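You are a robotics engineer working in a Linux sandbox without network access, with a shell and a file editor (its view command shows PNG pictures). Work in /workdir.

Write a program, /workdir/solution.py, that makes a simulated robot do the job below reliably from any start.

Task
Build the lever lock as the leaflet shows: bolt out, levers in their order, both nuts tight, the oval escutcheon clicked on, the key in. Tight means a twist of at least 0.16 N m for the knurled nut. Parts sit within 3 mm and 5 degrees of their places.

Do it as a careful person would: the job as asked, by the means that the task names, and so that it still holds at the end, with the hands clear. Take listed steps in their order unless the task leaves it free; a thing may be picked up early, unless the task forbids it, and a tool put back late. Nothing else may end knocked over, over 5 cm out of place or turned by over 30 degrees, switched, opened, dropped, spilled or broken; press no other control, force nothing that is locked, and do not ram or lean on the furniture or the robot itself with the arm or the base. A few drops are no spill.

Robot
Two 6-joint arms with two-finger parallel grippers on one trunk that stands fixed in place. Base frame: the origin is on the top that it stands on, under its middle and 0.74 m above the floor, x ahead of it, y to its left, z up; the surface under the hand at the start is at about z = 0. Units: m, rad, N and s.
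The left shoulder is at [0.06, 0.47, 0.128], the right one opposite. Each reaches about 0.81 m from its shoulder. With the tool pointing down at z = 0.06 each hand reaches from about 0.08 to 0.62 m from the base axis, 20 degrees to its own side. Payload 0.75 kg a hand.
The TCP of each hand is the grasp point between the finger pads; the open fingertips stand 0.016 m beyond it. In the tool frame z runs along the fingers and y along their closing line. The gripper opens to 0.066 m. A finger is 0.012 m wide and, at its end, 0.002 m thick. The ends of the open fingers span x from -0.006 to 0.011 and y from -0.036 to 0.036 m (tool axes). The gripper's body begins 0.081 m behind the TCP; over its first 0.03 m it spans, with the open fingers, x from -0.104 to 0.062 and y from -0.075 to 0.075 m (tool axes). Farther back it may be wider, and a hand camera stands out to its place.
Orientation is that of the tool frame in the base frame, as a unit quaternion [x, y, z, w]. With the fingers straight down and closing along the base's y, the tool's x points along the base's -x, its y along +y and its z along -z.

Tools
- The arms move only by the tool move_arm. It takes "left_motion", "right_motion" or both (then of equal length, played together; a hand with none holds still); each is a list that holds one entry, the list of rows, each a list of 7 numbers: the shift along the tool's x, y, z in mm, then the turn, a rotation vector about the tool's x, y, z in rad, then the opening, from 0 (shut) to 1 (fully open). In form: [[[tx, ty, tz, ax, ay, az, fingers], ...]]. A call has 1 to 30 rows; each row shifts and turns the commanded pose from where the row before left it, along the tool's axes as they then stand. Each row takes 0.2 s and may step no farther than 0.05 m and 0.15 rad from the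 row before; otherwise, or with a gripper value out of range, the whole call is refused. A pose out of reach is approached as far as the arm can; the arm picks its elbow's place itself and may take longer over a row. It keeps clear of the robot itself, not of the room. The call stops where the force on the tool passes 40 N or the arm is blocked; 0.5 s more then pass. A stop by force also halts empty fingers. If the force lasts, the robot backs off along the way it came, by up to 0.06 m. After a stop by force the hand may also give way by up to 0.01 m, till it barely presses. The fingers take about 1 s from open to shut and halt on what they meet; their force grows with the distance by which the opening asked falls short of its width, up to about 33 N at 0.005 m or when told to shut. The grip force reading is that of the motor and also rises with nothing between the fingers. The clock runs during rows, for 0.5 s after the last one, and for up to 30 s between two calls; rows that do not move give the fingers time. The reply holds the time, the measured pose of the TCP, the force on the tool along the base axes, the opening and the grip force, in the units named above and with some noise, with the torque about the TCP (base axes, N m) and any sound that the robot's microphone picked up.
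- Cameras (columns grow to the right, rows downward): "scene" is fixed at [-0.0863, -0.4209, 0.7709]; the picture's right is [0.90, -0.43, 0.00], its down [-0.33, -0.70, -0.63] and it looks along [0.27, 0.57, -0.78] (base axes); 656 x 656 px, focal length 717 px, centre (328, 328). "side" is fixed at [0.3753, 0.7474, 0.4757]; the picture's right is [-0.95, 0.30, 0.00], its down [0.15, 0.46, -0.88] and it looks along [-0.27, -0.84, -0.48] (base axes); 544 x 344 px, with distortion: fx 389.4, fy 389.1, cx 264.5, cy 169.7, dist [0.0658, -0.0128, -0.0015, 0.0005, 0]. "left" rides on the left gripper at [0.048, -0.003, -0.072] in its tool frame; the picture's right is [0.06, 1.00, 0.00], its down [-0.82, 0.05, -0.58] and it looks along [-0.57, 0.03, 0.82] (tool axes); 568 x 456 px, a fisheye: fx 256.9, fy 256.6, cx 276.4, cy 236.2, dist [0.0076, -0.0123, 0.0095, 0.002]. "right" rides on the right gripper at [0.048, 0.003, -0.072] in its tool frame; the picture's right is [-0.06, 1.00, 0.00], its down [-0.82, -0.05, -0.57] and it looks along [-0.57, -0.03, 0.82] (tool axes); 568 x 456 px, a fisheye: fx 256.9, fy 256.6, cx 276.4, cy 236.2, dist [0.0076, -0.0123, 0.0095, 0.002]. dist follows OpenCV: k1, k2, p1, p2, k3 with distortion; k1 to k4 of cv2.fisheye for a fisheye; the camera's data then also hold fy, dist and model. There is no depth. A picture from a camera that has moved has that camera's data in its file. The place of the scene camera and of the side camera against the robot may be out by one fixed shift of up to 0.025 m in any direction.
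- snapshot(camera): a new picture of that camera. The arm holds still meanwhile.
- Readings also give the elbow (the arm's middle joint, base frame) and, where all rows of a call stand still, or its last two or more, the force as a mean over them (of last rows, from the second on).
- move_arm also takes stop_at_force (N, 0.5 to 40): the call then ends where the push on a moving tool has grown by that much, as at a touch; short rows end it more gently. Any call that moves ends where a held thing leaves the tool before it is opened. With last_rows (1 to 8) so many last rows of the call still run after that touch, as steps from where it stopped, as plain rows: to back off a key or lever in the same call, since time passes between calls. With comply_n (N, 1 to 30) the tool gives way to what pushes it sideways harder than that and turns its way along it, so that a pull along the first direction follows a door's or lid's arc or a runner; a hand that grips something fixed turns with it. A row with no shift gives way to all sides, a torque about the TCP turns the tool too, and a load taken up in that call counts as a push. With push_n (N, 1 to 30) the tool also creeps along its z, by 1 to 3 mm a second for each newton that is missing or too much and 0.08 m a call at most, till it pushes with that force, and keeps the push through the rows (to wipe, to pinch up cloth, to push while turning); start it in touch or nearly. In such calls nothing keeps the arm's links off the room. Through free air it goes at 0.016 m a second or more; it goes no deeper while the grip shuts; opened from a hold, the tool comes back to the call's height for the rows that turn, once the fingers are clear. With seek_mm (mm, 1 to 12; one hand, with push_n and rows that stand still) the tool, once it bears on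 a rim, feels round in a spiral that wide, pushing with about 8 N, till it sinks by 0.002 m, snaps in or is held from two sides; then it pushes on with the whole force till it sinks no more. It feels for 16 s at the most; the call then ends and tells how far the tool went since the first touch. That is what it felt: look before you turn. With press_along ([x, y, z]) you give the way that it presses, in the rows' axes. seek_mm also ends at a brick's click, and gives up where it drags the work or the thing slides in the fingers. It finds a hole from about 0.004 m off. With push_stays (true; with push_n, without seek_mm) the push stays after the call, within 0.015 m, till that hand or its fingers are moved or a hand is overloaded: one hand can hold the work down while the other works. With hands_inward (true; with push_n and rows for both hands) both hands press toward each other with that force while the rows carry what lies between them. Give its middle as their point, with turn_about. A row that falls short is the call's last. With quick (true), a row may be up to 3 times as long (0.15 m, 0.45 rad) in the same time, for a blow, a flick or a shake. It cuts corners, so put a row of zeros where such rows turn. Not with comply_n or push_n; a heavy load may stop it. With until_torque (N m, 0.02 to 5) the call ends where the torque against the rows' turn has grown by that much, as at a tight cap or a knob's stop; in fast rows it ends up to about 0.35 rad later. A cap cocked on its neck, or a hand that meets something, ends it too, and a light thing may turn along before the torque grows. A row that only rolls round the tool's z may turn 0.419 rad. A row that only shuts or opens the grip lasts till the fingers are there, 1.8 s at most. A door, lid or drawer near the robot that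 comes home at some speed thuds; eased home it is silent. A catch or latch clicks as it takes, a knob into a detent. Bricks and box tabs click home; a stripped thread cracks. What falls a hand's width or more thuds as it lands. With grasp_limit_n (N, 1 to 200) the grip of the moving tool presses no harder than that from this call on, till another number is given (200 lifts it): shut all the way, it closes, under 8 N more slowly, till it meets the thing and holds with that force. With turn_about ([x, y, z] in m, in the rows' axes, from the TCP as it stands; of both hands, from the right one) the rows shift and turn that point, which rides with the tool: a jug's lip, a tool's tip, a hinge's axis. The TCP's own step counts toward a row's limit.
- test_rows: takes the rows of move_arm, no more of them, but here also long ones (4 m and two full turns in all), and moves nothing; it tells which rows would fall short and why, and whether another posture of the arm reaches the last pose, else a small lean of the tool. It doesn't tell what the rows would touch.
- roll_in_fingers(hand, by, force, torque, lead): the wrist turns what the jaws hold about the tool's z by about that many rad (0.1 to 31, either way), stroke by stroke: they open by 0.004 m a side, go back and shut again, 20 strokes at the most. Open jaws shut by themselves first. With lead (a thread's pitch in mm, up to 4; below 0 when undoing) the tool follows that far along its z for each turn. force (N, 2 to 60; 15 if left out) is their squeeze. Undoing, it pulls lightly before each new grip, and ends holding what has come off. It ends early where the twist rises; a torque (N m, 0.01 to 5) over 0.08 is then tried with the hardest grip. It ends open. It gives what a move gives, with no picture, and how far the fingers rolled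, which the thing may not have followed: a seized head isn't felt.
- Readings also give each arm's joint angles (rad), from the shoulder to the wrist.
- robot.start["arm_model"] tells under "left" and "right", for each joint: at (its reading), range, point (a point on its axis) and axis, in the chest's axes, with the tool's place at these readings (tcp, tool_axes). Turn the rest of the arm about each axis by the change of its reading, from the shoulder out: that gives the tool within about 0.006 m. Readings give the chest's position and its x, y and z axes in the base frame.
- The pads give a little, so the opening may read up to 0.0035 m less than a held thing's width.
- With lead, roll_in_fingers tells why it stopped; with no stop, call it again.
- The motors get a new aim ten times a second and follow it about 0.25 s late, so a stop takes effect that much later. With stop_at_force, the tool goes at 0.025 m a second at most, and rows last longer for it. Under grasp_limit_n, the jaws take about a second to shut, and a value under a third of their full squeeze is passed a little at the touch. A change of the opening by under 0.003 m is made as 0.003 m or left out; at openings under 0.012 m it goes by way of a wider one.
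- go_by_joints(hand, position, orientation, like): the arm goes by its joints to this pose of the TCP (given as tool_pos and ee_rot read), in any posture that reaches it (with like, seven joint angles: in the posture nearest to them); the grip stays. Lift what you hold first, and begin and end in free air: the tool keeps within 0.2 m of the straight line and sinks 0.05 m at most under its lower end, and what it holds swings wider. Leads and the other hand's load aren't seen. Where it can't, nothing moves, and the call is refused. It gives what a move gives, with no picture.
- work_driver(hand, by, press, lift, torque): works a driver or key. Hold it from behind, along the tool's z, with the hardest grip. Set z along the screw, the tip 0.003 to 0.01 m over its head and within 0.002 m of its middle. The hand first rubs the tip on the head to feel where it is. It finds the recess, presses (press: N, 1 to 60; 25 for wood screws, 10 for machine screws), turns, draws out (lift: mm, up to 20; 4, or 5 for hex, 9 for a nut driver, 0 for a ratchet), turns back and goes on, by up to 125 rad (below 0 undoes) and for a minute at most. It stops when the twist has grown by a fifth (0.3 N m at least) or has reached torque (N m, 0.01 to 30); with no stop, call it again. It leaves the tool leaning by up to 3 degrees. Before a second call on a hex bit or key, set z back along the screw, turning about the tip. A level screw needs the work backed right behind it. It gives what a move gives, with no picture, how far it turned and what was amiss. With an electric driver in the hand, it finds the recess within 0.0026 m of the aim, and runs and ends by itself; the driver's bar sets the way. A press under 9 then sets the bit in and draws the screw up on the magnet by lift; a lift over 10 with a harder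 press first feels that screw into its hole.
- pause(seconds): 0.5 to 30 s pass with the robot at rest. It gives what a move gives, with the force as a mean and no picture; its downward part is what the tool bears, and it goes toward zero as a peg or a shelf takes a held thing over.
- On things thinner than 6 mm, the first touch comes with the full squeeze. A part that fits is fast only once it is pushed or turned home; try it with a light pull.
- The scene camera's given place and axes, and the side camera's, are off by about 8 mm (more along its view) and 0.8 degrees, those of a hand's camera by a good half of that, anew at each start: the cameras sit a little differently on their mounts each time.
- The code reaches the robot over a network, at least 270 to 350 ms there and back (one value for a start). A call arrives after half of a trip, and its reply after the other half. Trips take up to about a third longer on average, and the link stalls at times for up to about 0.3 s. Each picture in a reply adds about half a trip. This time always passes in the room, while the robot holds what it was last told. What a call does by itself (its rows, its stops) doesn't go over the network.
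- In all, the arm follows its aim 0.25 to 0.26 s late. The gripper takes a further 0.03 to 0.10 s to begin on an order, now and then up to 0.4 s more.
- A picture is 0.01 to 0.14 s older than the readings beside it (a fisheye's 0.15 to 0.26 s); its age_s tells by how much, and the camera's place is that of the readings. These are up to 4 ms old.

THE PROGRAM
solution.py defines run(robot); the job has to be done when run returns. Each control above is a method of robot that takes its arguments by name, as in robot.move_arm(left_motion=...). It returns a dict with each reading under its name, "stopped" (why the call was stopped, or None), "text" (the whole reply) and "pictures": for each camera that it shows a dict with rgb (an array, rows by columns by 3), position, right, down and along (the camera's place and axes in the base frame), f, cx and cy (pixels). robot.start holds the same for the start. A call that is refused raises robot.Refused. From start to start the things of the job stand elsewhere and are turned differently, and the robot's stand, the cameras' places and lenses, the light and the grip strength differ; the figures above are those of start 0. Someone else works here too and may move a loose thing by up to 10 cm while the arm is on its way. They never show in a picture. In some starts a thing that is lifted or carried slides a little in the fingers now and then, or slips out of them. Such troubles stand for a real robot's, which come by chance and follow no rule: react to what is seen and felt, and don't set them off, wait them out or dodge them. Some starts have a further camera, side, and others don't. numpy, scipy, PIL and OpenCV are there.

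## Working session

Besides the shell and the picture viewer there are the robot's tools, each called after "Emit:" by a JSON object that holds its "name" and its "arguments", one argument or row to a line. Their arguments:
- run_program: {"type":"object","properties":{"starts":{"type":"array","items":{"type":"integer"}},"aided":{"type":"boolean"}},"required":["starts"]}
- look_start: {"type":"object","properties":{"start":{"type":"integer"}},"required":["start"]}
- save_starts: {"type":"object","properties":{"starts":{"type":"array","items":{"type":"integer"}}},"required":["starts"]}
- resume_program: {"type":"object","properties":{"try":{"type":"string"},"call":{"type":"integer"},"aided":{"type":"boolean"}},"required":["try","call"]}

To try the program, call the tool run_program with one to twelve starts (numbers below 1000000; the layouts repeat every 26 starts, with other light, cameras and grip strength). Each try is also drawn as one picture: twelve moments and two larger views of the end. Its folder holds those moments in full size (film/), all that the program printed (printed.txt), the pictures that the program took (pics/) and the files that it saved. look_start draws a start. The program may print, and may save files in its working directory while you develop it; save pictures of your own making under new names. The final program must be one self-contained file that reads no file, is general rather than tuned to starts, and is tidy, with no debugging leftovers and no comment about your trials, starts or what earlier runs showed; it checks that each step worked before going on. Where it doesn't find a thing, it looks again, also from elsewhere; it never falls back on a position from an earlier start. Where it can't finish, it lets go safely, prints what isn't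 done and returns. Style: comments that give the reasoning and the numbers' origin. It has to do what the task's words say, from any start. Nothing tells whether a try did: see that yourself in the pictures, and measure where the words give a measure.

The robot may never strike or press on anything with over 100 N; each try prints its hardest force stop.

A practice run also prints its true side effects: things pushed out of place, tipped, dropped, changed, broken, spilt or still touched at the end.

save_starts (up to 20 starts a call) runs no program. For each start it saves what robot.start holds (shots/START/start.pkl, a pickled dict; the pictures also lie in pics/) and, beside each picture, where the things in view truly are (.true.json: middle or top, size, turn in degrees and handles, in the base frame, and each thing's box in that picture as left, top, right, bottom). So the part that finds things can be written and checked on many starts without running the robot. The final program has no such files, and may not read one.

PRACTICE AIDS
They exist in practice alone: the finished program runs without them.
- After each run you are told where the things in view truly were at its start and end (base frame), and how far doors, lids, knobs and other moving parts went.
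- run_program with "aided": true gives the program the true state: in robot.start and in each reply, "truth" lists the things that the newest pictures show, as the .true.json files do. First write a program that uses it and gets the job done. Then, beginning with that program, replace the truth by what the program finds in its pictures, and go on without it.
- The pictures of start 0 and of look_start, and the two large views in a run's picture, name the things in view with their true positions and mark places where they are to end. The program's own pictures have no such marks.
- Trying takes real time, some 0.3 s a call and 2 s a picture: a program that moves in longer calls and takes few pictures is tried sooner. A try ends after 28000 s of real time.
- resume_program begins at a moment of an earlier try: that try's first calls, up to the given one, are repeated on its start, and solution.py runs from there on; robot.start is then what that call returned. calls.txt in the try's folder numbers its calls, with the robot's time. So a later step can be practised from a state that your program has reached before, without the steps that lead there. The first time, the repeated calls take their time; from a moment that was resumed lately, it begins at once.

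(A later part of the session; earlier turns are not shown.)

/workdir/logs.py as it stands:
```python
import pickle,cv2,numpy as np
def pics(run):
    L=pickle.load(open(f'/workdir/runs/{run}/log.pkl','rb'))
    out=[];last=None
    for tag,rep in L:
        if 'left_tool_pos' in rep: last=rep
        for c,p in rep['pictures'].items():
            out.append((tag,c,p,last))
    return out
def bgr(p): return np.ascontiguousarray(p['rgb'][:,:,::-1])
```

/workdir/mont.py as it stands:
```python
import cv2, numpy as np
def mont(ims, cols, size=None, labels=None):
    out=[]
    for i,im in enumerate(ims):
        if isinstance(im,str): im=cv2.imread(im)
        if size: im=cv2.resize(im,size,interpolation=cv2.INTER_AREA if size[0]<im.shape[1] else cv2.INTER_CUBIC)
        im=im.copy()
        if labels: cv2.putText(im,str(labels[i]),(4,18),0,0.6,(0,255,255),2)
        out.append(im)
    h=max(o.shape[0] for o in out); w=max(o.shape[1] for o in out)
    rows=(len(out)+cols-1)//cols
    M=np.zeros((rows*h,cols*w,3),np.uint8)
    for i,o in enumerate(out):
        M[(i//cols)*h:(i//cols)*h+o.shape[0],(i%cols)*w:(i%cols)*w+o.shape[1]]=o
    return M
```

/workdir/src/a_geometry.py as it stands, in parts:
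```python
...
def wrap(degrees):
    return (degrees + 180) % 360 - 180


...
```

```bash
cd /workdir && cat src/l_handling.py src/z_log.py ex/e3.py ex/e2.py t.py mk.sh
```

```text
# --------------------------------------------------------------------------------------
# Handling
# --------------------------------------------------------------------------------------

# How far a part may be from where it is expected: mm along and degrees about x, y and z.
AT_REST = (5, 5, 2, 2, 2, 6)
IN_HAND = (1.5, 1.5, 1.5, 3, 3, 3)


class Lost(Trouble):
    """A part is not where it was thought to be."""


def check_hand(scene, arm):
    """Sees how the part sits in the fingers; gives how far it has moved in them (mm, degrees)."""
    part = arm.held
    if arm.opening < arm.width - 5:
        raise Lost("the %s slipped out" % part.name)
    view = scene.look(arm)
    found = scene.track(part, view, part.pose, IN_HAND, 6)
    moved = gap(part.pose, found.pose)
    part.pose, arm.hold = found.pose, inverse(found.pose) @ arm.tool
    return moved


def pick(scene, part, take):
    arm = take.arm
    part.pose = part.pose @ take.alike
    arm.fingers = take.opening
    for _ in range(3):
        scene.travel(arm, above(part.pose @ take.hold, LOOK))
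        found = scene.track(part, scene.look(arm), part.pose, AT_REST, 24)
        moved = gap(part.pose, found.pose)
        part.pose = found.pose
        if moved[0] < 8 and moved[1] < 8:
            break
    arm.reach(above(part.pose @ take.hold, 12), 1.5)
    part.pose = scene.track(part, scene.look(arm), part.pose, IN_HAND, 8).pose
    tool = part.pose @ take.hold
    arm.reach(tool, 0.8, stride=6)
    arm.grip(0)
    arm.held, arm.hold, arm.width = part, inverse(part.pose) @ arm.tool, take.grip.width
    arm.reach(above(tool, 35 if part.name == "key" else 20), stride=8)
    check_hand(scene, arm)


def let_go(scene, arm, spare):
    scene.carry_along(arm)
    arm.grip(arm.width + spare)
    arm.held = None
    arm.reach(above(arm.tool, 35), stride=10)
    arm.grip(WIDEST)


def set_down(scene, arm, put):
    part = arm.held
    scene.travel(arm, above(put @ arm.hold, 12))
    check_hand(scene, arm)
    tool = put @ arm.hold
    arm.reach(above(tool, 4), 1.0)
    arm.reach(above(tool, max(scene.relief(part).rise(tool, (arm.width - 3, arm.width + 10)), -1)), stride=3, touching=True)
    let_go(scene, arm, 10)
    part.pose = scene.track(part, scene.look(arm), put, AT_REST, 24).pose


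def wiggle(arm, at):
    """Rubs the part round the pose `at`, so that its holes find their pins."""
    path = []
    for a in np.linspace(0, 6 * np.pi, 28):
        size = np.sin(a / 6) ** 2 + 0.4 * (0 < a < 18)
        path.append(arm.solve(at @ shift(size * np.cos(a), size * np.sin(a)) @ turn(Z, 0.7 * size * np.sin(0.6 * a)) @ arm.hold, arm.q))
    if all(q is not None for q in path):
        arm.follow(path, stride=1.3, touching=True)


def align(scene, arm, hover):
    """Brings the held part to the pose over its seat, as exactly as friction allows."""
    part = arm.held
    for _ in range(4):
        arm.reach(hover @ arm.hold, 0.5)
        check_hand(scene, arm)
        off = as_step(inverse(hover) @ part.pose)
        if np.hypot(*off[:2]) < 0.5 and np.abs(off[3:]).max() < 0.7:
            return


def sink(scene, arm, seat, height):
    """Lowers the held part to that height over its seat; tells whether it got there."""
    part, aim = arm.held, shift(z=height) @ seat
    arm.reach(aim @ arm.hold, stride=4, touching=True)
    for tries_left in (2, 1, 0):
        check_hand(scene, arm)
        off = as_step(inverse(aim) @ part.pose)
        if off[2] < 1.5 and np.hypot(*off[3:5]) < 3:
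            return True
        if tries_left:
            wiggle(arm, shift(z=-1.5) @ aim)
    return False


def lead_in(scene, arm):
    """Takes the held part over its pins or into its hole, down to where it is let go."""
    part = arm.held
    cost, seat, drop = seating(arm, part, arm.hold, arm.width, scene.relief(part))
    if cost == np.inf:
        raise Trouble("the %s cannot be seated as it is held" % part.name)
    hover = shift(z=part.entry + 3) @ seat
    scene.travel(arm, shift(z=5) @ hover @ arm.hold)
    check_hand(scene, arm)
    if part.name == "nut":
        drop = part.entry - 2
    heights = [h for h in (part.entry - 7, part.entry - 16) if h > drop + 3] + [drop]
    for _ in range(5):
        align(scene, arm, hover)
        if all(sink(scene, arm, seat, height) for height in heights):
            return seat
        arm.reach(shift(z=hover[2, 3] - part.pose[2, 3]) @ arm.tool, stride=6)
        check_hand(scene, arm)
    raise Trouble("the %s does not go in" % part.name)


def insert(scene, arm):
    part = arm.held
    seat = lead_in(scene, arm)
    let_go(scene, arm, 3)
    part.pose, part.seated = scene.track(part, scene.look(arm), seat, IN_HAND, 6).pose, True
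import pickle,time,traceback
np.set_printoptions(precision=2, suppress=True, linewidth=170)
LOG=[]; NOTES=[]; CTX={'tag':''}
def note(*a):
    s=' '.join(str(x) for x in a); NOTES.append(f"[{len(LOG)}] "+s)
SEEN={}
def remember(rep):
    for t in rep.get('truth') or []:
        l=SEEN.setdefault(t['name'],[])
        l[:]=[u for u in l if t['name']=='knurled nut' and np.linalg.norm(np.array(u['centre'])-t['centre'])>0.015][-1:]+[t]
class Spy:
    def __init__(s,r): s.r=r; s.start=r.start; s.Refused=r.Refused; s.n=0; CTX['truth']=r.start.get('truth'); remember(r.start)
    def __getattr__(s,k):
        f=getattr(s.r,k)
        def call(**a):
            rep=f(**a); s.n+=1
            e={kk:v for kk,v in rep.items() if kk!='pictures'}
            e['pictures']={c:{**p,'rgb':cv2.imencode('.png',p['rgb'])[1]} for c,p in rep['pictures'].items()}
            LOG.append(dict(kind=k,args=a,rep=e,tag=CTX['tag']))
            if k=='snapshot': CTX['truth']=rep.get('truth'); remember(rep)
            if rep.get('stopped'): note('STOPPED',k,rep['stopped'])
            return rep
        return call
def true_of(part):
    n={'bolt':'lock bolt','cap':'lock cap','nut':'knurled nut','escutcheon':'oval escutcheon','key':'six-lever key'}.get(part.name,part.name.replace(' lever','-tipped lever'))
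    T=[t for t in (CTX['truth'] or []) if t['name']==n]
    if not T or 'C' not in CTX: return None
    ts=[(np.array(t['centre'])*1000-CTX['C'],wrap(t['yaw']+90),t['tilt']) for t in T]
    return ts
def tr(part,T):
    ts=true_of(part)
    if not ts: return ''
    m=carry(T,part.shape.middle); t=min(ts,key=lambda t:np.linalg.norm(t[0]-m))
    return f"| err {np.round(m-t[0],1)} yaw {wrap(yaw_of(T)-t[1]):.1f} tilt {tilt_of(T):.1f}/{t[2]}"
def hook(cls,name,after):
    f=getattr(cls,name) if isinstance(cls,type) else cls[name]
    def g(*a,**k):
        r=f(*a,**k); after(r,*a,**k); return r
    if isinstance(cls,type): setattr(cls,name,g)
    else: cls[name]=g
def _look(view,scene,arm):
    LOG[-1].update(cam=view.pose.copy(),tool=arm.tool,opening=arm.opening,hand=arm.hand,mount=arm.mount,q=arm.q.copy(),parts=[None if p.pose is None else p.pose.copy() for p in scene.parts],fits=[])
hook(Scene,'look',_look); hook(Scene,'find_case',_look)
_learn=Arm.learn
def learn(arm,view,world):
    T=arm.tool; _learn(arm,view,world); note(f'  world {world.support:.2f} n{world.count:.0f} jump',as_step(inverse(T)@arm.tool))
Arm.learn=learn
def _track(f,scene,part,view,guess,*a,**k):
    for e in LOG[::-1]:
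        if 'fits' in e: e['fits'].append((scene.parts.index(part),f.pose.copy(),f.support)); break
    note(f'  {part.name} {f.support:.2f} n{f.count:.0f} d',as_step(inverse(guess)@f.pose),'seat',as_step(inverse(part.seat)@f.pose),tr(part,f.pose))
hook(Scene,'track',_track)
_follow=Arm.follow
def follow(arm,path,*a,**k):
    q0=arm.q.copy(); s0=arm.slack.copy(); r=_follow(arm,path,*a,**k); T=arm.tool_at(path[-1]); A=arm.tool
    LOG[-1].update(q0=q0,goal=np.array(path[-1]),q1=arm.q.copy(),band=arm.band.copy(),slack0=s0,touching=k.get('touching',False),hand=arm.hand)
    note(f'move {gap(arm.tool_at(q0),T)[0]:.1f} miss',A[:3,3]-T[:3,3],f'{gap(A,T)[1]:.2f}deg F',LOG[-1]['rep'][arm.hand+'_wrist_force'],f'open {arm.opening:.1f}'); return r
Arm.follow=follow
hook(Arm,'grip',lambda r,arm,o:note('grip',o,f'-> {arm.opening:.1f}',LOG[-1]['rep'][arm.hand+'_finger_force']))
def seed(scene,robot):
    """coarse poses from the truth"""
    CTX['truth']=[t for l in SEEN.values() for t in l]; k=0
    for p in scene.parts:
        ts=true_of(p)
        if not ts: note('no truth',p.name); continue
        m,yaw,tilt=ts[min(k,len(ts)-1)] if p.name=='nut' else ts[0]; k+=p.name=='nut'
        p.pose=pose(m)@turn(Z,yaw)@pose(-p.shape.middle)
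    L=[t for t in CTX['truth'] if t['name']=='lock leaflet']
    if L: c=np.array(L[0]['centre'])*1000-CTX['C']; scene.leaflet=(c[0]-97,c[1],L[0]['yaw']+90)
    else: scene.leaflet=(185,0,0)
def run(robot):
    spy=Spy(robot); t=time.time()
    C=[t for t in robot.start.get('truth') or [] if t['name']=='lever lock case']
    if C: CTX['C']=np.r_[np.array(C[0]['centre'][:2])*1000,12]
    try: work(spy)
    except Exception: note(traceback.format_exc()); print(traceback.format_exc()[-600:])
    finally:
        pickle.dump(LOG,open('log.pkl','wb')); open('notes.txt','w').write('\n'.join(NOTES)+'\n'); print('calls',len(LOG),'secs',int(time.time()-t))
def fetch(scene,part):
    for _ in range(4):
        t=time.time(); take=plan(scene,part)
        note('take',take.arm.hand,f'{take.cost:.1f}',as_step(take.hold),take.opening,None if take.put is None else as_step(take.put),f'{time.time()-t:.1f}s')
        pick(scene,part,take)
        if take.put is None: return take.arm
        set_down(scene,take.arm,take.put)
def tell(rep): note('TEXT',rep['text'][:700].replace('\n',' | '))
def work(robot):
    scene=Scene(robot); L,R=scene.left,scene.right
    scene.find_case(R); scene.look(R); L.state[:3]=R.state[:3]; scene.leaflet=(185,0,0)
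    scene.find_case(L); seed(scene,robot)
    cap,n1,n2,esc,key=scene.parts[9:]
    CTX['tag']='cap'; note('===== cap')
    insert(scene,fetch(scene,cap)); scene.fix(cap)
    for n in (n1,):
        CTX['tag']='nut'; note('===== nut')
        fetch(scene,n); seat=lead_in(scene,L)
        for by in (3.14,6.28,6.28,12,12,25,25):
            rep=L.read(robot.roll_in_fingers(hand='left',by=by,force=15,lead=1.0,torque=0.25)); tell(rep)
            L.held=None; L.fingers=L.opening; note('tool',as_step(inverse(seat)@L.tool))
            n.pose=scene.track(n,scene.look(L),shift(z=L.tool[2,3]-(seat@L.hold)[2,3])@seat,IN_HAND).pose
            note([ (t['centre'],t['yaw'],t['tilt']) for t in CTX['truth'] if t['name']=='knurled nut'])
            if rep['stopped']: break
        L.slack=np.zeros(6); L.reach(above(L.tool,35),stride=10); L.grip(WIDEST); scene.look(L)
    CTX['tag']='esc'; note('===== esc')
    insert(scene,fetch(scene,esc))
    L.fingers=19; T=esc.seat@shift(z=3)@DOWN@shift(-PAD,0,-TIP)
    scene.travel(L,above(T,15)); scene.look(L); L.reach(above(T,2),0.8)
    for f in (6,12,18,24):
        rep=L.read(robot.move_arm(left_motion=[[[0,0,0,0,0,0,19/66]]*8],push_n=f)); tell(rep); note('tool',as_step(inverse(T)@L.tool))
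        if 'click' in rep['text']: break
    L.slack=np.zeros(6)
    for _ in range(4):
        L.reach(above(T,30),stride=15)
    L.grip(WIDEST); scene.track(esc,scene.look(L),esc.seat,IN_HAND)
    CTX['tag']='key'; note('===== key')
    insert(scene,fetch(scene,key))
    scene.park(L)
def closeups(scene,arm,sel):
    for p in scene.parts:
        if p.name in ('spring comb','ward block','bolt','nut') and p.pose is not None and sel(p.middle):
            m=p.middle
            for yaw in (0,45,-45,90,-90):
                T=downward(*(m+(0,0,62)),yaw)@shift(-8,0,0)
                if arm.solve(T) is None or scene.relief().rise(T,(66,),9)>-8: continue
                try: scene.travel(arm,T); scene.look(arm); LOG[-1]['close']=scene.parts.index(p); break
                except Trouble as e: note(e)
def work(robot):
    scene=Scene(robot); L,R=scene.left,scene.right
    R.reach(pose(R.state[:3])@downward(320,-430,200,0))
    scene.find_case(L)
    for st in [(-60,170,180,0),(140,170,180,0),(140,-10,180,0)]:
        try: L.reach(downward(*st)); scene.look(L)
        except Trouble as e: note(st,e); print(st,e)
    seed(scene,robot)
    closeups(scene,L,lambda m:m[1]>-90)
    L.reach(shift(z=100)@L.tool)
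    L.reach(pose(L.state[:3])@downward(320,430,200,0))
    scene.find_case(R)
    for st in [(110,-195,180,0),(130,-310,180,0),(-40,-250,180,0)]:
        try: R.reach(downward(*st)); scene.look(R)
        except Trouble as e: note(st,e); print(st,e)
    closeups(scene,R,lambda m:m[1]<=-90)
from dev import *
import time
from multiprocessing import Pool
cv2.setNumThreads(1)
ORDER=[9,3,4,5,6,7,8,2,12,1,10,11,0]
def one(r):
    out=[]; sc,V,T=offline(r); S=[v for e,v in V if 'close' not in e]; t=time.time()
    sc.leaflet=find_leaflet(S); g=sc.ground(); F=[Foreground(v,g) for v in S]
    fixed=[(Shape(case_prisms()[:2]+board_prisms()[4:8]+board_prisms()[1:3]),np.eye(4))]
    for i in ORDER:
        p=sc.parts[i]; so,col=top_view(F,fixed+sc.things()); rel=sc.relief(); res=[]
        for k,spot in enumerate(candidates(p,so,col,3)):
            f=examine(p,spot,F,rel,fixed+sc.things())
            if f:
                res.append((f[0],k))
                if f[0].rating>1.0: break
        if not res: out.append(f'{r} {p.name} NONE'); continue
        f,k=max(res,key=lambda x:x[0].rating); p.pose=f.pose
        tr=T.get(tname(p.name))
        if tr:
            c,y,tl=min(tr,key=lambda t:np.linalg.norm(t[0]-p.middle)); d=np.linalg.norm(c-p.middle); dy=wrap(yaw_of(f.pose)-y)
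            if len(p.alike)==2: dy=wrap(2*dy)/2
            if len(p.alike)>2 or tl>45: dy=0
            bad=d>6 or abs(dy)>10 or abs(tilt_of(f.pose)-tl)>12
        else: d=dy=tl=-1; bad=True
        out.append(f"{'BAD' if bad else 'ok '} {r[4:]} {p.name} k{k} s{f.support:.2f} m{f.match:.2f} u{f.unrest:.1f} n{f.count:.0f} d{d:.1f} yaw{dy:.0f} tilt{tilt_of(f.pose):.0f}/{tl} others {[float(round(x[0].rating,2)) for x in res if x[0] is not f]}")
    pickle.dump([p.pose for p in sc.parts],open(f'v/found_{r}.pkl','wb'))
    out.append(f'{r} {time.time()-t:.0f}s'); return out
if __name__=='__main__':
    with Pool(2) as P: R=P.map(one,[r for r in RUNS if len(sys.argv)<2 or r.split('start')[1] in sys.argv[1:]])
    open('v/det.txt','w').write('\n'.join(l for o in R for l in o)+'\n')
#!/bin/bash
# mk.sh [experiment]: build solution.py
cd /workdir
if [ -z "$1" ]; then cat src/[a-y]_*.py > solution.py; else cat src/[a-y]_*.py src/z_log.py ex/$1.py > solution.py; fi
python3 -m py_compile solution.py && wc -l solution.py
```

```bash
cd /workdir && cat dev.py t2.py; ls runs; ls runs/015* | head -30
```

```text
import pickle,glob,sys,os
_src=sorted(glob.glob('/workdir/src/[a-y]_*.py'))
for _f in _src: exec(compile(open(_f).read(),_f,'exec'))
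from mont import mont
from logs import pics,bgr
np.set_printoptions(precision=2, suppress=True, linewidth=170)
def rect(v,T,x0,x1,y0,y1,sc=8,grid=10):
    """top view of plane z=0 of frame T; picture up = +x, left = +y"""
    xs=np.arange(x1,x0,-1/sc); ys=np.arange(y1,y0,-1/sc)
    P=np.stack([*np.meshgrid(xs,ys,indexing='ij'),np.zeros((len(xs),len(ys)))],-1)
    im=v.sample(v.rgb,v.project(carry(T,P)),cv2.INTER_CUBIC)
    im=np.ascontiguousarray(np.clip(im,0,255).astype(np.uint8)[:,:,::-1])
    if grid:
        o=im.copy()
        for x in np.arange(np.ceil(x0/grid)*grid,x1,grid):
            r=int(round((x1-x)*sc)); cv2.line(o,(0,r),(im.shape[1],r),(0,0,255),1); cv2.putText(im,str(int(x)),(0,r-2),0,0.45,(255,255,0),1)
        for y in np.arange(np.ceil(y0/grid)*grid,y1,grid):
            c=int(round((y1-y)*sc)); cv2.line(o,(c,0),(c,im.shape[0]),(0,0,255),1); cv2.putText(im,str(int(y)),(c+2,12),0,0.45,(255,255,0),1)
        im=cv2.addWeighted(im,0.7,o,0.3,0)
    return im
def overlay(v,items,sc=3,crop=None,rot=True,pad=15):
    im=cv2.resize(np.clip(v.rgb,0,255).astype(np.uint8)[:,:,::-1],None,fx=sc,fy=sc,interpolation=cv2.INTER_CUBIC)
    allp=[]
    cols=[(0,0,255),(255,0,255),(0,255,0),(255,255,0),(0,255,255)]
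    for k,(sh,T) in enumerate(items):
        s=sh.seen_from(carry(inverse(T),v.eye))
        uv=v.project(carry(T,sh.points[s]))
        if k==0: allp=uv
        for u in uv: cv2.circle(im,tuple(int(round(c*4)) for c in np.clip((u+0.5)*sc-0.5,-1e4,1e4)),4,cols[k%5],-1,cv2.LINE_AA,2)
    if crop is True:
        lo=np.maximum(allp.min(0)-pad,0);hi=allp.max(0)+pad; crop=(lo[0],lo[1],hi[0],hi[1])
    if crop is not None:
        x0,y0,x1,y1=[int(c*sc) for c in crop]; im=im[y0:y1,x0:x1]
    return cv2.rotate(im,cv2.ROTATE_180) if rot else im
def zoom(v,crop,sc=4,grid=20):
    x0,y0,x1,y1=crop
    im=cv2.resize(np.clip(v.rgb[y0:y1,x0:x1],0,255).astype(np.uint8)[:,:,::-1],None,fx=sc,fy=sc,interpolation=cv2.INTER_CUBIC)
    for x in range(-(-x0//grid)*grid,x1,grid):
        c=int((x-x0+0.5)*sc); cv2.putText(im,str(x),(c+2,12),0,0.45,(255,255,0),1)
        for y in range(-(-y0//grid)*grid,y1,grid):
            r=int((y-y0+0.5)*sc); cv2.drawMarker(im,(c,r),(0,0,255),cv2.MARKER_CROSS,7)
    for y in range(-(-y0//grid)*grid,y1,grid):
        cv2.putText(im,str(y),(0,int((y-y0+0.5)*sc)-2),0,0.45,(255,255,0),1)
    return im
def dark_mask(v,th=62):
    """crude finger mask for offline work"""
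    g=cv2.GaussianBlur(v.rgb,(0,0),1.0)
    m=((g.max(2)<th)&((g[...,1]-g[...,0])<4)).astype(np.uint8)
    m=cv2.morphologyEx(m,cv2.MORPH_OPEN,np.ones((5,5),np.uint8))
    n,l=cv2.connectedComponents(m)
    keep=set(l[:,0])|set(l[:,-1])|set(l[-1]); keep.discard(0)
    return np.isin(l,list(keep))
def common_mask(V,th=0.85):
    med=np.percentile(np.array([v.rgb.max(2) for v in V]),75,axis=0)
    m=(med<75).astype(np.uint8)
    m=cv2.dilate(m,np.ones((7,7),np.uint8))
    for v in V: v.free[m>0]=0
def bundle(make,params,free,obs,rounds=(2,1.5,1.5),fixpose=False,verbose=True,psig=3.0,slack=None,skip=()):
    """make(params,counts)->Shape ; obs: list of [view,T,others]; refines params[free] and each T"""
    p0=dict(params); params=dict(params); glare=np.zeros(len(obs)); T0=[o[1].copy() for o in obs]
    for reach in rounds:
        S=make(params,None)
        dS=[]
        for k in free:
            q=dict(params); q[k]+=0.02; dS.append((make(q,S.counts).points-S.points)/0.02)
        dS=np.array(dS).reshape(len(free),len(S.points),3)
        tr=[]
        for v,T,oth in obs:
            idx,px,n,w=v.outline(S,T,oth); off,f,sg=v.trace(px,n,reach)
            tr.append((idx,n,(px*n).sum(1)+off,w*f,sg))
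        dp=np.zeros(len(free)); N=len(free)+7*len(obs)
        for it in range(5):
            H=np.zeros((N,N)); g=np.zeros(N); rms=[]
            pts=S.points+np.tensordot(dp,dS,1)
            for j,(o,(idx,n,aim,w,sg)) in enumerate(zip(obs,tr)):
                v,T,_=o; P=pts[idx]; at=v.project(carry(T,P))
                ac=np.stack([((v.project(carry(T,P+0.05*a))-at)*n).sum(1) for a in (X,Y,Z)],1)/0.05
                J=np.c_[(dS[:,idx]*ac).sum(2).T,ac,np.radians(np.cross(P,ac)),-sg]
                r=aim-(at*n).sum(1)+glare[j]*sg
                ww=w/(1+(r/(0.3*reach+0.1))**2)**2
                ii=np.r_[np.arange(len(free)),len(free)+7*j+np.arange(7)]
                H[np.ix_(ii,ii)]+=J.T@(J*ww[:,None]); g[ii]+=J.T@(ww*r)
                sl=np.r_[[1e-3]*6 if fixpose else (slack if slack is not None else [50]*6),0.4]
                jj=ii[-7:]; H[jj,jj]+=1/sl**2; g[jj]-=np.r_[as_step(inverse(T0[j])@T),glare[j]]/sl**2
                rms.append(np.sqrt((ww*r*r).sum()/max(ww.sum(),1e-6)))
            for i,k in enumerate(free):
                H[i,i]+=1/psig**2; g[i]-=(params[k]+dp[i]-p0[k])/psig**2
            st=np.linalg.solve(H,g); dp+=st[:len(free)]
            for j,o in enumerate(obs):
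                s=st[len(free)+7*j:][:7]; o[1]=o[1]@as_pose(s[:6]); glare[j]+=s[6]
        for i,k in enumerate(free): params[k]+=dp[i]
    sg=np.sqrt(np.diag(np.linalg.inv(H)))
    if verbose:
        print(' '.join(f"{k}={params[k]:.2f}({sg[i]:.2f})" for i,k in enumerate(free)))
        print('rms',np.array(rms),'glare',glare)
    return params
def tool(rep,h='left'): return pose(1000*np.array(rep[h+'_tool_pos']),Rotation.from_quat(rep[h+'_ee_rot']).as_matrix())
def joints(rep,h='left'): return np.array(rep[h+'_joint angles'])[MOVING]
def startof(s): return pickle.load(open(f'/workdir/shots/{s}/start.pkl','rb'))
def plot(series,size=(560,380),title=''):
    """series: list of (x,y) arrays"""
    im=np.full((size[1],size[0],3),255,np.uint8); xs=np.concatenate([s[0] for s in series]); ys=np.concatenate([s[1] for s in series])
    x0,x1,y0,y1=xs.min(),xs.max(),np.nanmin(ys),np.nanmax(ys); x1+=1e-9; y1+=1e-9
    f=lambda x,y:(int(45+(x-x0)/(x1-x0)*(size[0]-55)),int(size[1]-25-(y-y0)/(y1-y0)*(size[1]-50)))
    def ticks(a,b):
        st=10**np.floor(np.log10((b-a)/4)); st*=[m for m in (1,2,5,10) if (b-a)/st/m<9][0]; return np.arange(np.ceil(a/st)*st,b,st)
    for t in ticks(x0,x1): cv2.line(im,f(t,y0),f(t,y1),(220,220,220)); cv2.putText(im,'%g'%round(t,6),(f(t,y0)[0]-10,size[1]-8),0,.4,(0,0,0))
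    for t in ticks(y0,y1): cv2.line(im,f(x0,t),f(x1,t),(220,220,220)); cv2.putText(im,'%g'%round(t,6),(2,f(x0,t)[1]+4),0,.4,(0,0,0))
    for k,(x,y) in enumerate(series):
        c=[(200,0,0),(0,0,220),(0,150,0),(180,0,180),(0,150,200),(0,0,0)][k%6]
        for i in range(len(x)):
            cv2.circle(im,f(x[i],y[i]),2,c,-1)
            if i: cv2.line(im,f(x[i-1],y[i-1]),f(x[i],y[i]),c,1,cv2.LINE_AA)
    cv2.putText(im,title,(50,15),0,.5,(0,0,0)); return im
def handviews(run,hand=None,pick=None):
    """calibrated views: returns list of (tag,hand,view,last,mount); view.pose = read tool @ true mount"""
    P=pics(run); M={}; out=[]
    for c in ('left','right'):
        Q=[p for p in P if p[1]==c and p[3][c+'_opening']>0.045]
        fs=[]
        for tag,_,p,last in Q[::max(1,len(Q)//4)]:
            v=View(p); f=find_fingers(v,tool(last,c),last[c+'_opening']*1000); fs.append((f.support,inverse(f.pose)@v.pose))
        if fs: M[c]=max(fs,key=lambda x:x[0])[1]
    for i,(tag,c,p,last) in enumerate(P):
        if c not in M or (hand and c!=hand) or (pick is not None and i not in pick): continue
        v=View(p); v.given=v.pose; T=tool(last,c); v.pose=T@M[c]; blank_fingers(v,T,last[c+'_opening']*1000)
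        out.append((tag,c,v,last,M[c]))
    return out
def log(run):
    if isinstance(run,int): run=os.path.basename(sorted(glob.glob('/workdir/runs/%03d_*'%run))[0])
    return pickle.load(open(f'/workdir/runs/{run}/log.pkl','rb'))
def viewof(e):
    (c,p),=e['rep']['pictures'].items()
    v=View({**p,'rgb':cv2.imdecode(p['rgb'],1)})
    if 'cam' in e: v.pose=e['cam'].copy(); blank_fingers(v,e['tool'],e['opening'])
    return v
def img(v,sc=1): return cv2.rotate(cv2.resize(v.rgb.astype(np.uint8)[:,:,::-1],None,fx=sc,fy=sc,interpolation=cv2.INTER_CUBIC),cv2.ROTATE_180)
KIT=kit(); WORLD=Shape(case_prisms()+board_prisms())
def show(e,sc=2,crop=None,world=False):
    v=viewof(e); items=[(KIT[i].shape,T) for i,T,s in e.get('fits',[])]
    if world or not items: items.append((WORLD,np.eye(4)))
    return overlay(v,items,sc,crop,pad=40)
def views(run): return [(e,viewof(e)) for e in log(run) if 'cam' in e]
NAMES={'bolt':'lock bolt','cap':'lock cap','nut':'knurled nut','escutcheon':'oval escutcheon','key':'six-lever key'}
def tname(n): return NAMES.get(n,n.replace(' lever','-tipped lever'))
def truths(L):
    """name -> list of (centre in world, yaw, tilt), first seen in the log"""
    T={}
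    for e in L:
        for t in e['rep'].get('truth') or []:
            l=T.setdefault(t['name'],[])
            if (t['name']=='knurled nut' and all(np.linalg.norm(np.array(t['centre'])-u['centre'])>0.01 for u in l)) or not l: l.append(t)
    C=np.r_[np.array(T['lever lock case'][0]['centre'][:2])*1000,12]
    return {n:[(np.array(t['centre'])*1000-C,wrap(t['yaw']+90),t.get('tilt',0)) for t in l] for n,l in T.items()}
def crop_at(v,P,r=30,size=240):
    u=v.project(P); d=np.linalg.norm(P-v.eye); k=r*257/d
    if not v.is_free(u[None])[0]: return None
    M=np.array([[-2*k/size,0,u[0]+k],[0,-2*k/size,u[1]+k]])
    return cv2.warpAffine(v.rgb.astype(np.uint8)[:,:,::-1].copy(),M,(size,size),flags=cv2.INTER_CUBIC|cv2.WARP_INVERSE_MAP)
RUNS=[f'013_start{s}' for s in range(6)]+[f'014_start{s}' for s in (6,13,15,18,19,20,21,28,29,30)]
class FakeRobot:
    def __init__(s,n): s.start=startof(n if os.path.exists(f'/workdir/shots/{n}') else n%26)
def offline(run):
    L=log(run); n=int(run.split('start')[1]); sc=Scene(FakeRobot(n)); V=[(e,viewof(e)) for e in L if 'cam' in e]
    for a in sc.arms:
        E=[e for e,v in V if e['hand']==a.hand]
        if E: e=E[0]; a.mount=e['mount']; a.state[:3]=0; 
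    C=np.array((211,80,12) if n%26 in (0,1,6,10,11,13,20,22,23,24) else (261,130,12))
    for a in sc.arms: a.state[:3]=-C
    return sc,V,truths(L)
from dev import *
ims=[]
for a in sys.argv[1:]:
    s,i=map(int,a.split(':')); r=[r for r in RUNS if r.endswith('start%d'%s)][0]
    sc,V,T=offline(r); P=pickle.load(open(f'v/found_{r}.pkl','rb')); p=KIT[i]
    m=carry(P[i],p.shape.middle); c=min((t[0] for t in T[tname(p.name)]),key=lambda c:np.linalg.norm(c-m))
    for spot in ([c] if np.linalg.norm(c-m)<25 else [c,m]):
        S=sorted([v for e,v in V if 'close' not in e and v.is_free(v.project(spot)[None])[0]],key=lambda v:np.linalg.norm(v.eye-spot))[:2]
        for v in S:
            im=crop_at(v,spot,45,225); u=v.project(spot); k=45*257/np.linalg.norm(spot-v.eye); o=im.copy()
            for q in v.project(carry(P[i],p.shape.points[p.shape.seen_from(carry(inverse(P[i]),v.eye))])):
                cv2.circle(o,tuple(int(round(x)) for x in np.clip((u+k-q)*225/(2*k),-99,999)),1,(0,0,255),-1)
            im=cv2.addWeighted(im,0.65,o,0.35,0); cv2.putText(im,a,(3,14),0,.5,(0,255,255)); ims.append(im)
cv2.imwrite('v/a.png',mont(ims,6))
003_start4
004_start0
005_start2
006_start13
007_start0
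008_start0
009_start0
009_start13
010_start0
011_start9
012_start9
013_start0
013_start1
013_start2
013_start3
013_start4
013_start5
014_start10
014_start13
014_start14
014_start15
014_start18
014_start19
014_start20
014_start21
014_start28
014_start29
014_start30
014_start6
015_start11
015_start12
015_start9
runs/015_start11:
calls.txt
film
film.png
log.pkl
notes.txt
pics
printed.txt
solution.py

runs/015_start12:
calls.txt
film
film.png
log.pkl
notes.txt
pics
printed.txt
solution.py

runs/015_start9:
calls.txt
film
film.png
log.pkl
notes.txt
pics
printed.txt
solution.py
```

```bash
cd /workdir && cat runs/015_start11/printed.txt; cat v/det.txt | grep -v "^ok" | head -60; ls shots/0; cat shots/0/pics/*scene.true.json | head -c 2500
```

```text
calls 260 secs 1059
BAD start0 spring comb k1 s0.61 m0.53 u0.0 n491 d155.1 yaw87 tilt6/0 others [0.8, 0.8]
013_start0 34s
BAD start1 bolt k0 s0.25 m0.36 u0.0 n888 d356.1 yaw-5 tilt91/28 others [0.39, 0.35]
BAD start1 nut k2 s0.41 m0.50 u2.0 n161 d314.8 yaw0 tilt90/0 others [0.41, -0.5]
013_start1 33s
013_start2 39s
013_start3 33s
BAD start4 ward block k2 s0.38 m0.40 u0.0 n479 d8.5 yaw-155 tilt90/18 others [0.48, 0.45]
BAD start4 spring comb k0 s0.67 m0.44 u0.0 n501 d16.2 yaw12 tilt175/0 others [0.6, 0.69]
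013_start4 33s
013_start5 40s
BAD start6 nut k1 s0.58 m0.49 u0.0 n228 d538.1 yaw0 tilt91/90 others [0.75, 0.28]
BAD start6 spring comb k1 s0.57 m0.37 u0.0 n487 d268.3 yaw5 tilt5/0 others [0.48, 0.58]
014_start6 39s
014_start13 34s
BAD start15 spring comb k0 s0.57 m0.56 u0.0 n509 d0.6 yaw2 tilt179/0 others [0.61, 0.29]
014_start15 43s
BAD start18 black lever k0 s0.69 m0.51 u0.0 n482 d6.6 yaw0 tilt0/0 others [0.59, 0.37]
014_start18 34s
014_start19 33s
014_start20 38s
BAD start21 nut k0 s0.59 m0.72 u0.0 n274 d1.0 yaw0 tilt0/180 others [0.86, 0.66]
014_start21 26s
BAD start28 cap k0 s0.23 m0.55 u0.0 n1327 d16.5 yaw90 tilt1/0 others [0.21, 0.19]
014_start28 39s
BAD start29 black lever k0 s0.69 m0.45 u0.0 n446 d6.4 yaw-0 tilt1/0 others [0.4, 0.5]
014_start29 33s
BAD start30 spring comb k0 s0.72 m0.40 u0.0 n511 d15.7 yaw13 tilt176/0 others [0.78, 0.72]
014_start30 35s
pics
start.pkl
{"time_s": 0.0, "things": [{"name": "lock bolt", "centre": [0.361, -0.003, 0.019], "size": [0.117, 0.026, 0.026], "yaw": 99.0, "tilt": 6, "foot_top_z": [0.0, 0.038], "box": [471, 322, 547, 396]}, {"name": "red-tipped lever", "centre": [0.278, 0.226, 0.023], "size": [0.07, 0.033, 0.002], "yaw": -90.0, "tilt": 0, "foot_top_z": [0.022, 0.024], "box": [354, 238, 390, 274]}, {"name": "white-tipped lever", "centre": [0.131, 0.226, 0.023], "size": [0.07, 0.027, 0.002], "yaw": -90.0, "tilt": 0, "foot_top_z": [0.022, 0.024], "box": [263, 269, 295, 307]}, {"name": "blue-tipped lever", "centre": [0.204, 0.331, 0.023], "size": [0.07, 0.03, 0.002], "yaw": -90.0, "tilt": 0, "foot_top_z": [0.022, 0.024], "box": [282, 209, 313, 243]}, {"name": "black-tipped lever", "centre": [0.277, 0.331, 0.023], "size": [0.07, 0.035, 0.002], "yaw": -90.0, "tilt": 0, "foot_top_z": [0.022, 0.024], "box": [323, 196, 358, 228]}, {"name":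 "green-tipped lever", "centre": [0.13, 0.331, 0.023], "size": [0.07, 0.028, 0.002], "yaw": -90.0, "tilt": 0, "foot_top_z": [0.022, 0.024], "box": [237, 223, 267, 258]}, {"name": "purple-tipped lever", "centre": [0.203, 0.226, 0.023], "size": [0.07, 0.032, 0.002], "yaw": -90.0, "tilt": 0, "foot_top_z": [0.022, 0.024], "box": [309, 253, 344, 290]}, {"name": "spring comb", "centre": [0.333, 0.146, 0.022], "size": [0.044, 0.007, 0.019], "yaw": -177.0, "tilt": 0, "foot_top_z": [0.012, 0.031], "box": [419, 272, 449, 294]}, {"name": "ward block", "centre": [0.086, 0.117, 0.02], "size": [0.048, 0.022, 0.016], "yaw": -167.0, "tilt": 1, "foot_top_z": [0.012, 0.028], "box": [261, 339, 300, 374]}, {"name": "lock cap", "centre": [0.206, -0.07, 0.019], "size": [0.124, 0.1, 0.015], "yaw": -90.0, "tilt": 0, "foot_top_z": [0.012, 0.027], "box": [372, 387, 494, 498]}, {"name": "six-lever key", "centre": [0.133, -0.17, 0.054], "size": [0.005, 0.028, 0.084], "yaw": -90.0, "tilt": 2, "foot_top_z": [0.012, 0.097], "box": [414, 499, 439, 530]}, {"name": "knurled nut", "centre": [0.237, -0.252, 0.007], "size": [0.024, 0.024, 0.014], "yaw": 69.0, "tilt": 180, "foot_top_z": [0.0, 0.014], "box": [528, 554, 552, 578]}, {"name": "knurled nut", "centre": [0.21, -0.272, 0.007], "size": [0.024, 0.024, 0.014], "yaw": 146.0, "tilt": 0, "foot_top_z": [0.0, 0.014], "box": [518, 579, 543, 604]}, {"name": "oval escutcheon", "centre": [0.105, -0.055, 0.024], "size": [0.033, 0.056, 0.003], "yaw": 0.0, "tilt": 0, "foot_top_z": [0.022, 0.025], "box": [335, 437, 368, 477]}, {"name": "lock leaflet", 
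```

View /workdir/start0/pics/000_scene.png

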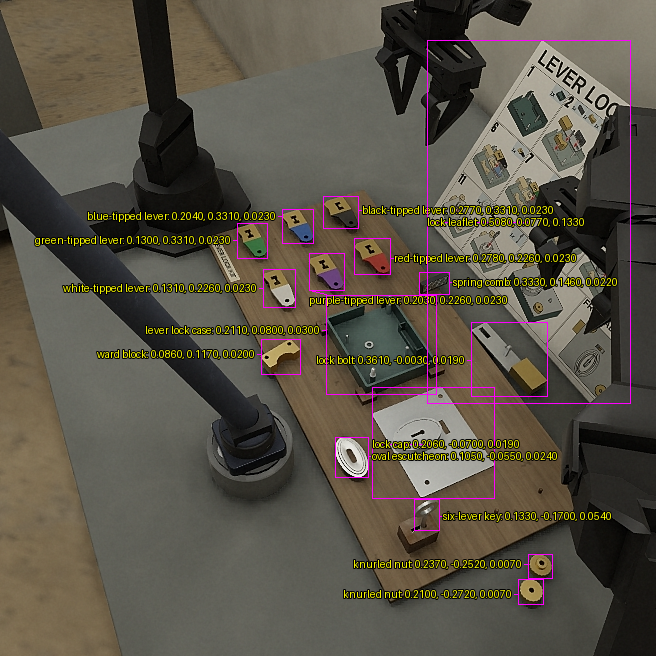

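```bash
cd /workdir && cat > t4.py <<'EOF'
from dev import *
import json
def alltruth(n):
    T={}
    for f in glob.glob(f'shots/{n}/pics/*.true.json'):
        for t in json.load(open(f))['things']:
            l=T.setdefault(t['name'],[])
            if not any(np.linalg.norm(np.array(t['centre'])-u['centre'])<0.005 for u in l): l.append(t)
    C=np.r_[np.array(T['lever lock case'][0]['centre'][:2])*1000,12]
    return {n:[(np.array(t['centre'])*1000-C,wrap(t['yaw']+90),t.get('tilt',0)) for t in l] for n,l in T.items()},C
if __name__=='__main__':
  for n in range(26):
    T,C=alltruth(n)
    f=lambda k:' '.join('(%d,%d,%d y%d t%d)'%(*c,y,t) for c,y,t in T.get(k,[]))
    print(n,'AB'[int(C[0]>240)],'comb',f('spring comb'),'ward',f('ward block'),'bolt',f('lock bolt'),'nuts',f('knurled nut'))
  for k in ('lock cap','oval escutcheon','six-lever key','lock leaflet'):
    print(k,[ '%d:(%d,%d,%d y%d t%d)'%(n,*c,y,t) for n in range(26) for c,y,t in alltruth(n)[0].get(k,[])])
EOF
python3 t4.py
```

```text
0 A comb (122,66,10 y-87 t0) ward (-125,37,8 y-77 t1) bolt (150,-83,7 y-171 t6) nuts (26,-332,-5 y159 t180) (-1,-352,-5 y-124 t0)
1 A comb (146,50,-1 y-118 t98) ward (-92,-38,8 y-159 t0) bolt (145,132,6 y-178 t28) nuts (117,-249,7 y143 t0) (171,-229,-5 y102 t0)
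2 B comb (153,-167,-8 y115 t90) ward (-91,-59,8 y-168 t0) bolt (94,-133,13 y0 t0) nuts (102,-264,7 y-33 t0) (22,-308,0 y-111 t90)
3 B comb (141,-35,5 y-97 t24) ward (-113,27,8 y-117 t0) bolt (121,-125,13 y-166 t0) nuts (81,-287,7 y140 t0) (-12,-343,-5 y-167 t180)
4 B comb (142,215,-2 y-4 t0) ward (-155,195,3 y-54 t18) bolt (145,-144,6 y1 t31) nuts (13,-333,-5 y115 t180) (160,-266,-5 y62 t180)
5 B comb (151,169,-8 y135 t90) ward (-91,-208,8 y5 t0) bolt (134,-93,12 y-139 t14) nuts (43,-320,-1 y-90 t90) (155,-258,-5 y-108 t0)
6 A comb (118,214,10 y176 t0) ward (-98,17,8 y-170 t0) bolt (140,-96,11 y-37 t13) nuts (-8,-318,-1 y-92 t90) (20,-357,-5 y-24 t0)
7 B comb (170,-51,-2 y124 t0) ward (-156,66,3 y131 t19) bolt (102,-189,13 y166 t0) nuts (-20,-280,7 y165 t0) (48,-313,-5 y-59 t0)
8 B comb (169,-9,-2 y28 t0) ward (-35,-298,8 y-104 t2) bolt (129,-124,13 y111 t0) nuts (178,-251,-5 y77 t0) (22,-273,7 y154 t0)
9 B comb (118,96,10 y53 t0) ward (-134,165,8 y179 t0) bolt (94,-132,13 y0 t0) nuts (-14,-274,7 y-28 t0) (155,-247,-5 y-71 t0)
10 A comb (145,-170,-1 y135 t102) ward (-125,-252,8 y-179 t0) bolt (154,-66,8 y-20 t7) nuts (17,-325,-5 y131 t180) (29,-352,-5 y-152 t0)
11 A comb (171,-2,-2 y134 t0) ward (-98,26,8 y164 t0) bolt (94,-133,13 y0 t0) nuts (-10,-264,7 y87 t0) (105,-242,7 y-56 t0)
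12 B comb (108,47,10 y20 t0) ward (-96,-207,8 y-25 t0) bolt (119,-174,13 y147 t0) nuts (117,-269,7 y-12 t0) (35,-296,7 y61 t0)
13 A comb (111,26,10 y-114 t0) ward (-152,260,4 y48 t20) bolt (129,-103,13 y17 t0) nuts (122,-231,7 y150 t0) (20,-333,-5 y-72 t0)
14 B comb (157,-130,-2 y-95 t0) ward (-147,-263,6 y-157 t34) bolt (94,-132,13 y0 t0) nuts (170,-265,-5 y-15 t0) (-28,-260,7 y-94 t0)
15 B comb (116,100,10 y-132 t0) ward (-137,200,8 y-82 t2) bolt (128,-197,14 y-75 t13) nuts (111,-272,7 y-6 t0) (-20,-310,-1 y-105 t90)
16 B comb (125,120,10 y-72 t0) ward (-113,-52,8 y-21 t0) bolt (162,-119,1 y-162 t0) nuts (163,-252,-5 y-118 t0) (115,-257,7 y142 t0)
17 B comb (167,210,-2 y100 t0) ward (-114,-284,8 y89 t0) bolt (161,-198,1 y-169 t0) nuts (-13,-350,-5 y108 t0) (32,-241,7 y64 t0)
18 B comb (148,121,-8 y-168 t90) ward (-114,-40,8 y56 t0) bolt (164,-194,1 y177 t0) nuts (-18,-245,7 y20 t0) (-19,-353,-5 y142 t0)
19 B comb (101,18,10 y-33 t0) ward (-85,-34,8 y-9 t0) bolt (146,-242,9 y24 t14) nuts (0,-281,7 y-95 t0) (48,-294,7 y-57 t0)
20 A comb (151,-77,-8 y21 t90) ward (-150,64,5 y-82 t22) bolt (94,-133,13 y0 t0) nuts (-18,-278,7 y125 t0) (-10,-348,-5 y-149 t0)
21 B comb (166,206,-2 y134 t0) ward (-149,-196,5 y-85 t23) bolt (169,-46,1 y175 t0) nuts (151,-278,-1 y-8 t90) (67,-347,-5 y-16 t180)
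22 A comb (174,-120,-2 y5 t0) ward (-148,-319,2 y169 t16) bolt (113,-144,13 y-8 t0) nuts (-5,-317,-5 y115 t0) (173,-228,-5 y-51 t0)
23 A comb (125,48,10 y-173 t0) ward (-142,-307,-4 y37 t0) bolt (145,-89,8 y-171 t21) nuts (119,-246,7 y167 t0) (-21,-322,-5 y-106 t0)
24 A comb (177,62,-2 y-157 t0) ward (-83,20,8 y-21 t0) bolt (151,-199,8 y-14 t7) nuts (-3,-243,7 y89 t0) (80,-239,7 y-125 t0)
25 B comb (150,-169,-2 y-176 t0) ward (-149,119,5 y148 t26) bolt (94,-132,13 y0 t0) nuts (-20,-314,-5 y-130 t0) (51,-241,7 y-89 t0)
lock cap ['0:(-5,-150,7 y0 t0)', '1:(-5,-150,7 y0 t0)', '2:(-5,-150,7 y0 t0)', '3:(-5,-150,7 y0 t0)', '4:(-3,-143,7 y178 t0)', '5:(-5,-150,7 y0 t0)', '6:(-5,-150,7 y0 t0)', '7:(-5,-150,7 y0 t0)', '8:(-5,-150,7 y0 t0)', '9:(-5,-150,7 y0 t0)', '10:(-5,-150,7 y0 t0)', '11:(-5,-150,7 y0 t0)', '12:(-5,-150,7 y0 t0)', '13:(-5,-150,7 y0 t0)', '14:(-5,-150,7 y0 t0)', '15:(-5,-150,7 y0 t0)', '16:(7,-181,7 y88 t0)', '17:(-5,-150,7 y0 t0)', '18:(-5,-150,7 y0 t0)', '19:(-5,-150,7 y0 t0)', '20:(-5,-150,7 y0 t0)', '21:(-5,-150,7 y0 t0)', '22:(-5,-150,7 y0 t0)', '23:(-5,-150,7 y0 t0)', '24:(-5,-150,7 y0 t0)', '25:(-5,-150,7 y0 t0)']
oval escutcheon ['0:(-106,-135,12 y90 t0)', '1:(-106,-135,12 y90 t0)', '2:(-106,-135,12 y90 t0)', '3:(-106,-135,12 y90 t0)', '4:(-106,-135,12 y90 t0)', '5:(-106,-135,12 y90 t0)', '6:(-106,-135,12 y90 t0)', '7:(-106,-135,12 y90 t0)', '8:(-106,-135,12 y90 t0)', '9:(-106,-135,12 y90 t0)', '10:(-106,-135,12 y90 t0)', '11:(-106,-135,12 y90 t0)', '12:(-106,-135,12 y90 t0)', '13:(-106,-135,12 y90 t0)', '14:(-106,-135,12 y90 t0)', '15:(-106,-135,12 y90 t0)', '16:(-106,-135,12 y90 t0)', '17:(-106,-135,12 y90 t0)', '18:(-106,-135,12 y90 t0)', '19:(-106,-135,12 y90 t0)', '20:(-106,-135,12 y90 t0)', '21:(-106,-135,12 y90 t0)', '22:(-106,-135,12 y90 t0)',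 '23:(-106,-135,12 y90 t0)', '24:(-106,-135,12 y90 t0)', '25:(-106,-135,12 y90 t0)']
six-lever key ['0:(-78,-250,42 y0 t2)', '1:(-78,-250,42 y0 t2)', '2:(-78,-250,42 y0 t2)', '3:(-78,-250,42 y0 t2)', '4:(-78,-250,42 y0 t2)', '5:(-78,-250,42 y0 t2)', '6:(-78,-250,42 y0 t2)', '7:(-78,-250,42 y0 t2)', '8:(-78,-250,42 y0 t2)', '9:(-78,-250,42 y0 t2)', '10:(-78,-250,42 y0 t2)', '11:(-78,-250,42 y0 t2)', '12:(-78,-250,42 y0 t2)', '13:(-78,-250,42 y0 t2)', '14:(-78,-250,42 y0 t2)', '15:(-78,-250,42 y0 t2)', '16:(-78,-250,42 y0 t2)', '17:(-78,-250,42 y0 t2)', '18:(-78,-250,42 y0 t2)', '19:(-78,-250,42 y0 t2)', '20:(-78,-250,42 y0 t2)', '21:(-78,-250,42 y0 t2)', '22:(-78,-250,42 y0 t2)', '23:(-78,-250,42 y0 t2)', '24:(-78,-250,42 y0 t2)', '25:(-78,-250,42 y0 t2)']
lock leaflet ['0:(297,-3,121 y3 t0)', '6:(317,26,121 y2 t0)', '9:(278,52,121 y7 t0)', '11:(313,-36,121 y0 t0)', '13:(294,70,121 y-6 t0)', '20:(285,-38,121 y1 t0)', '22:(306,-26,121 y1 t0)', '23:(294,2,121 y-3 t0)', '24:(307,17,121 y1 t0)']
```

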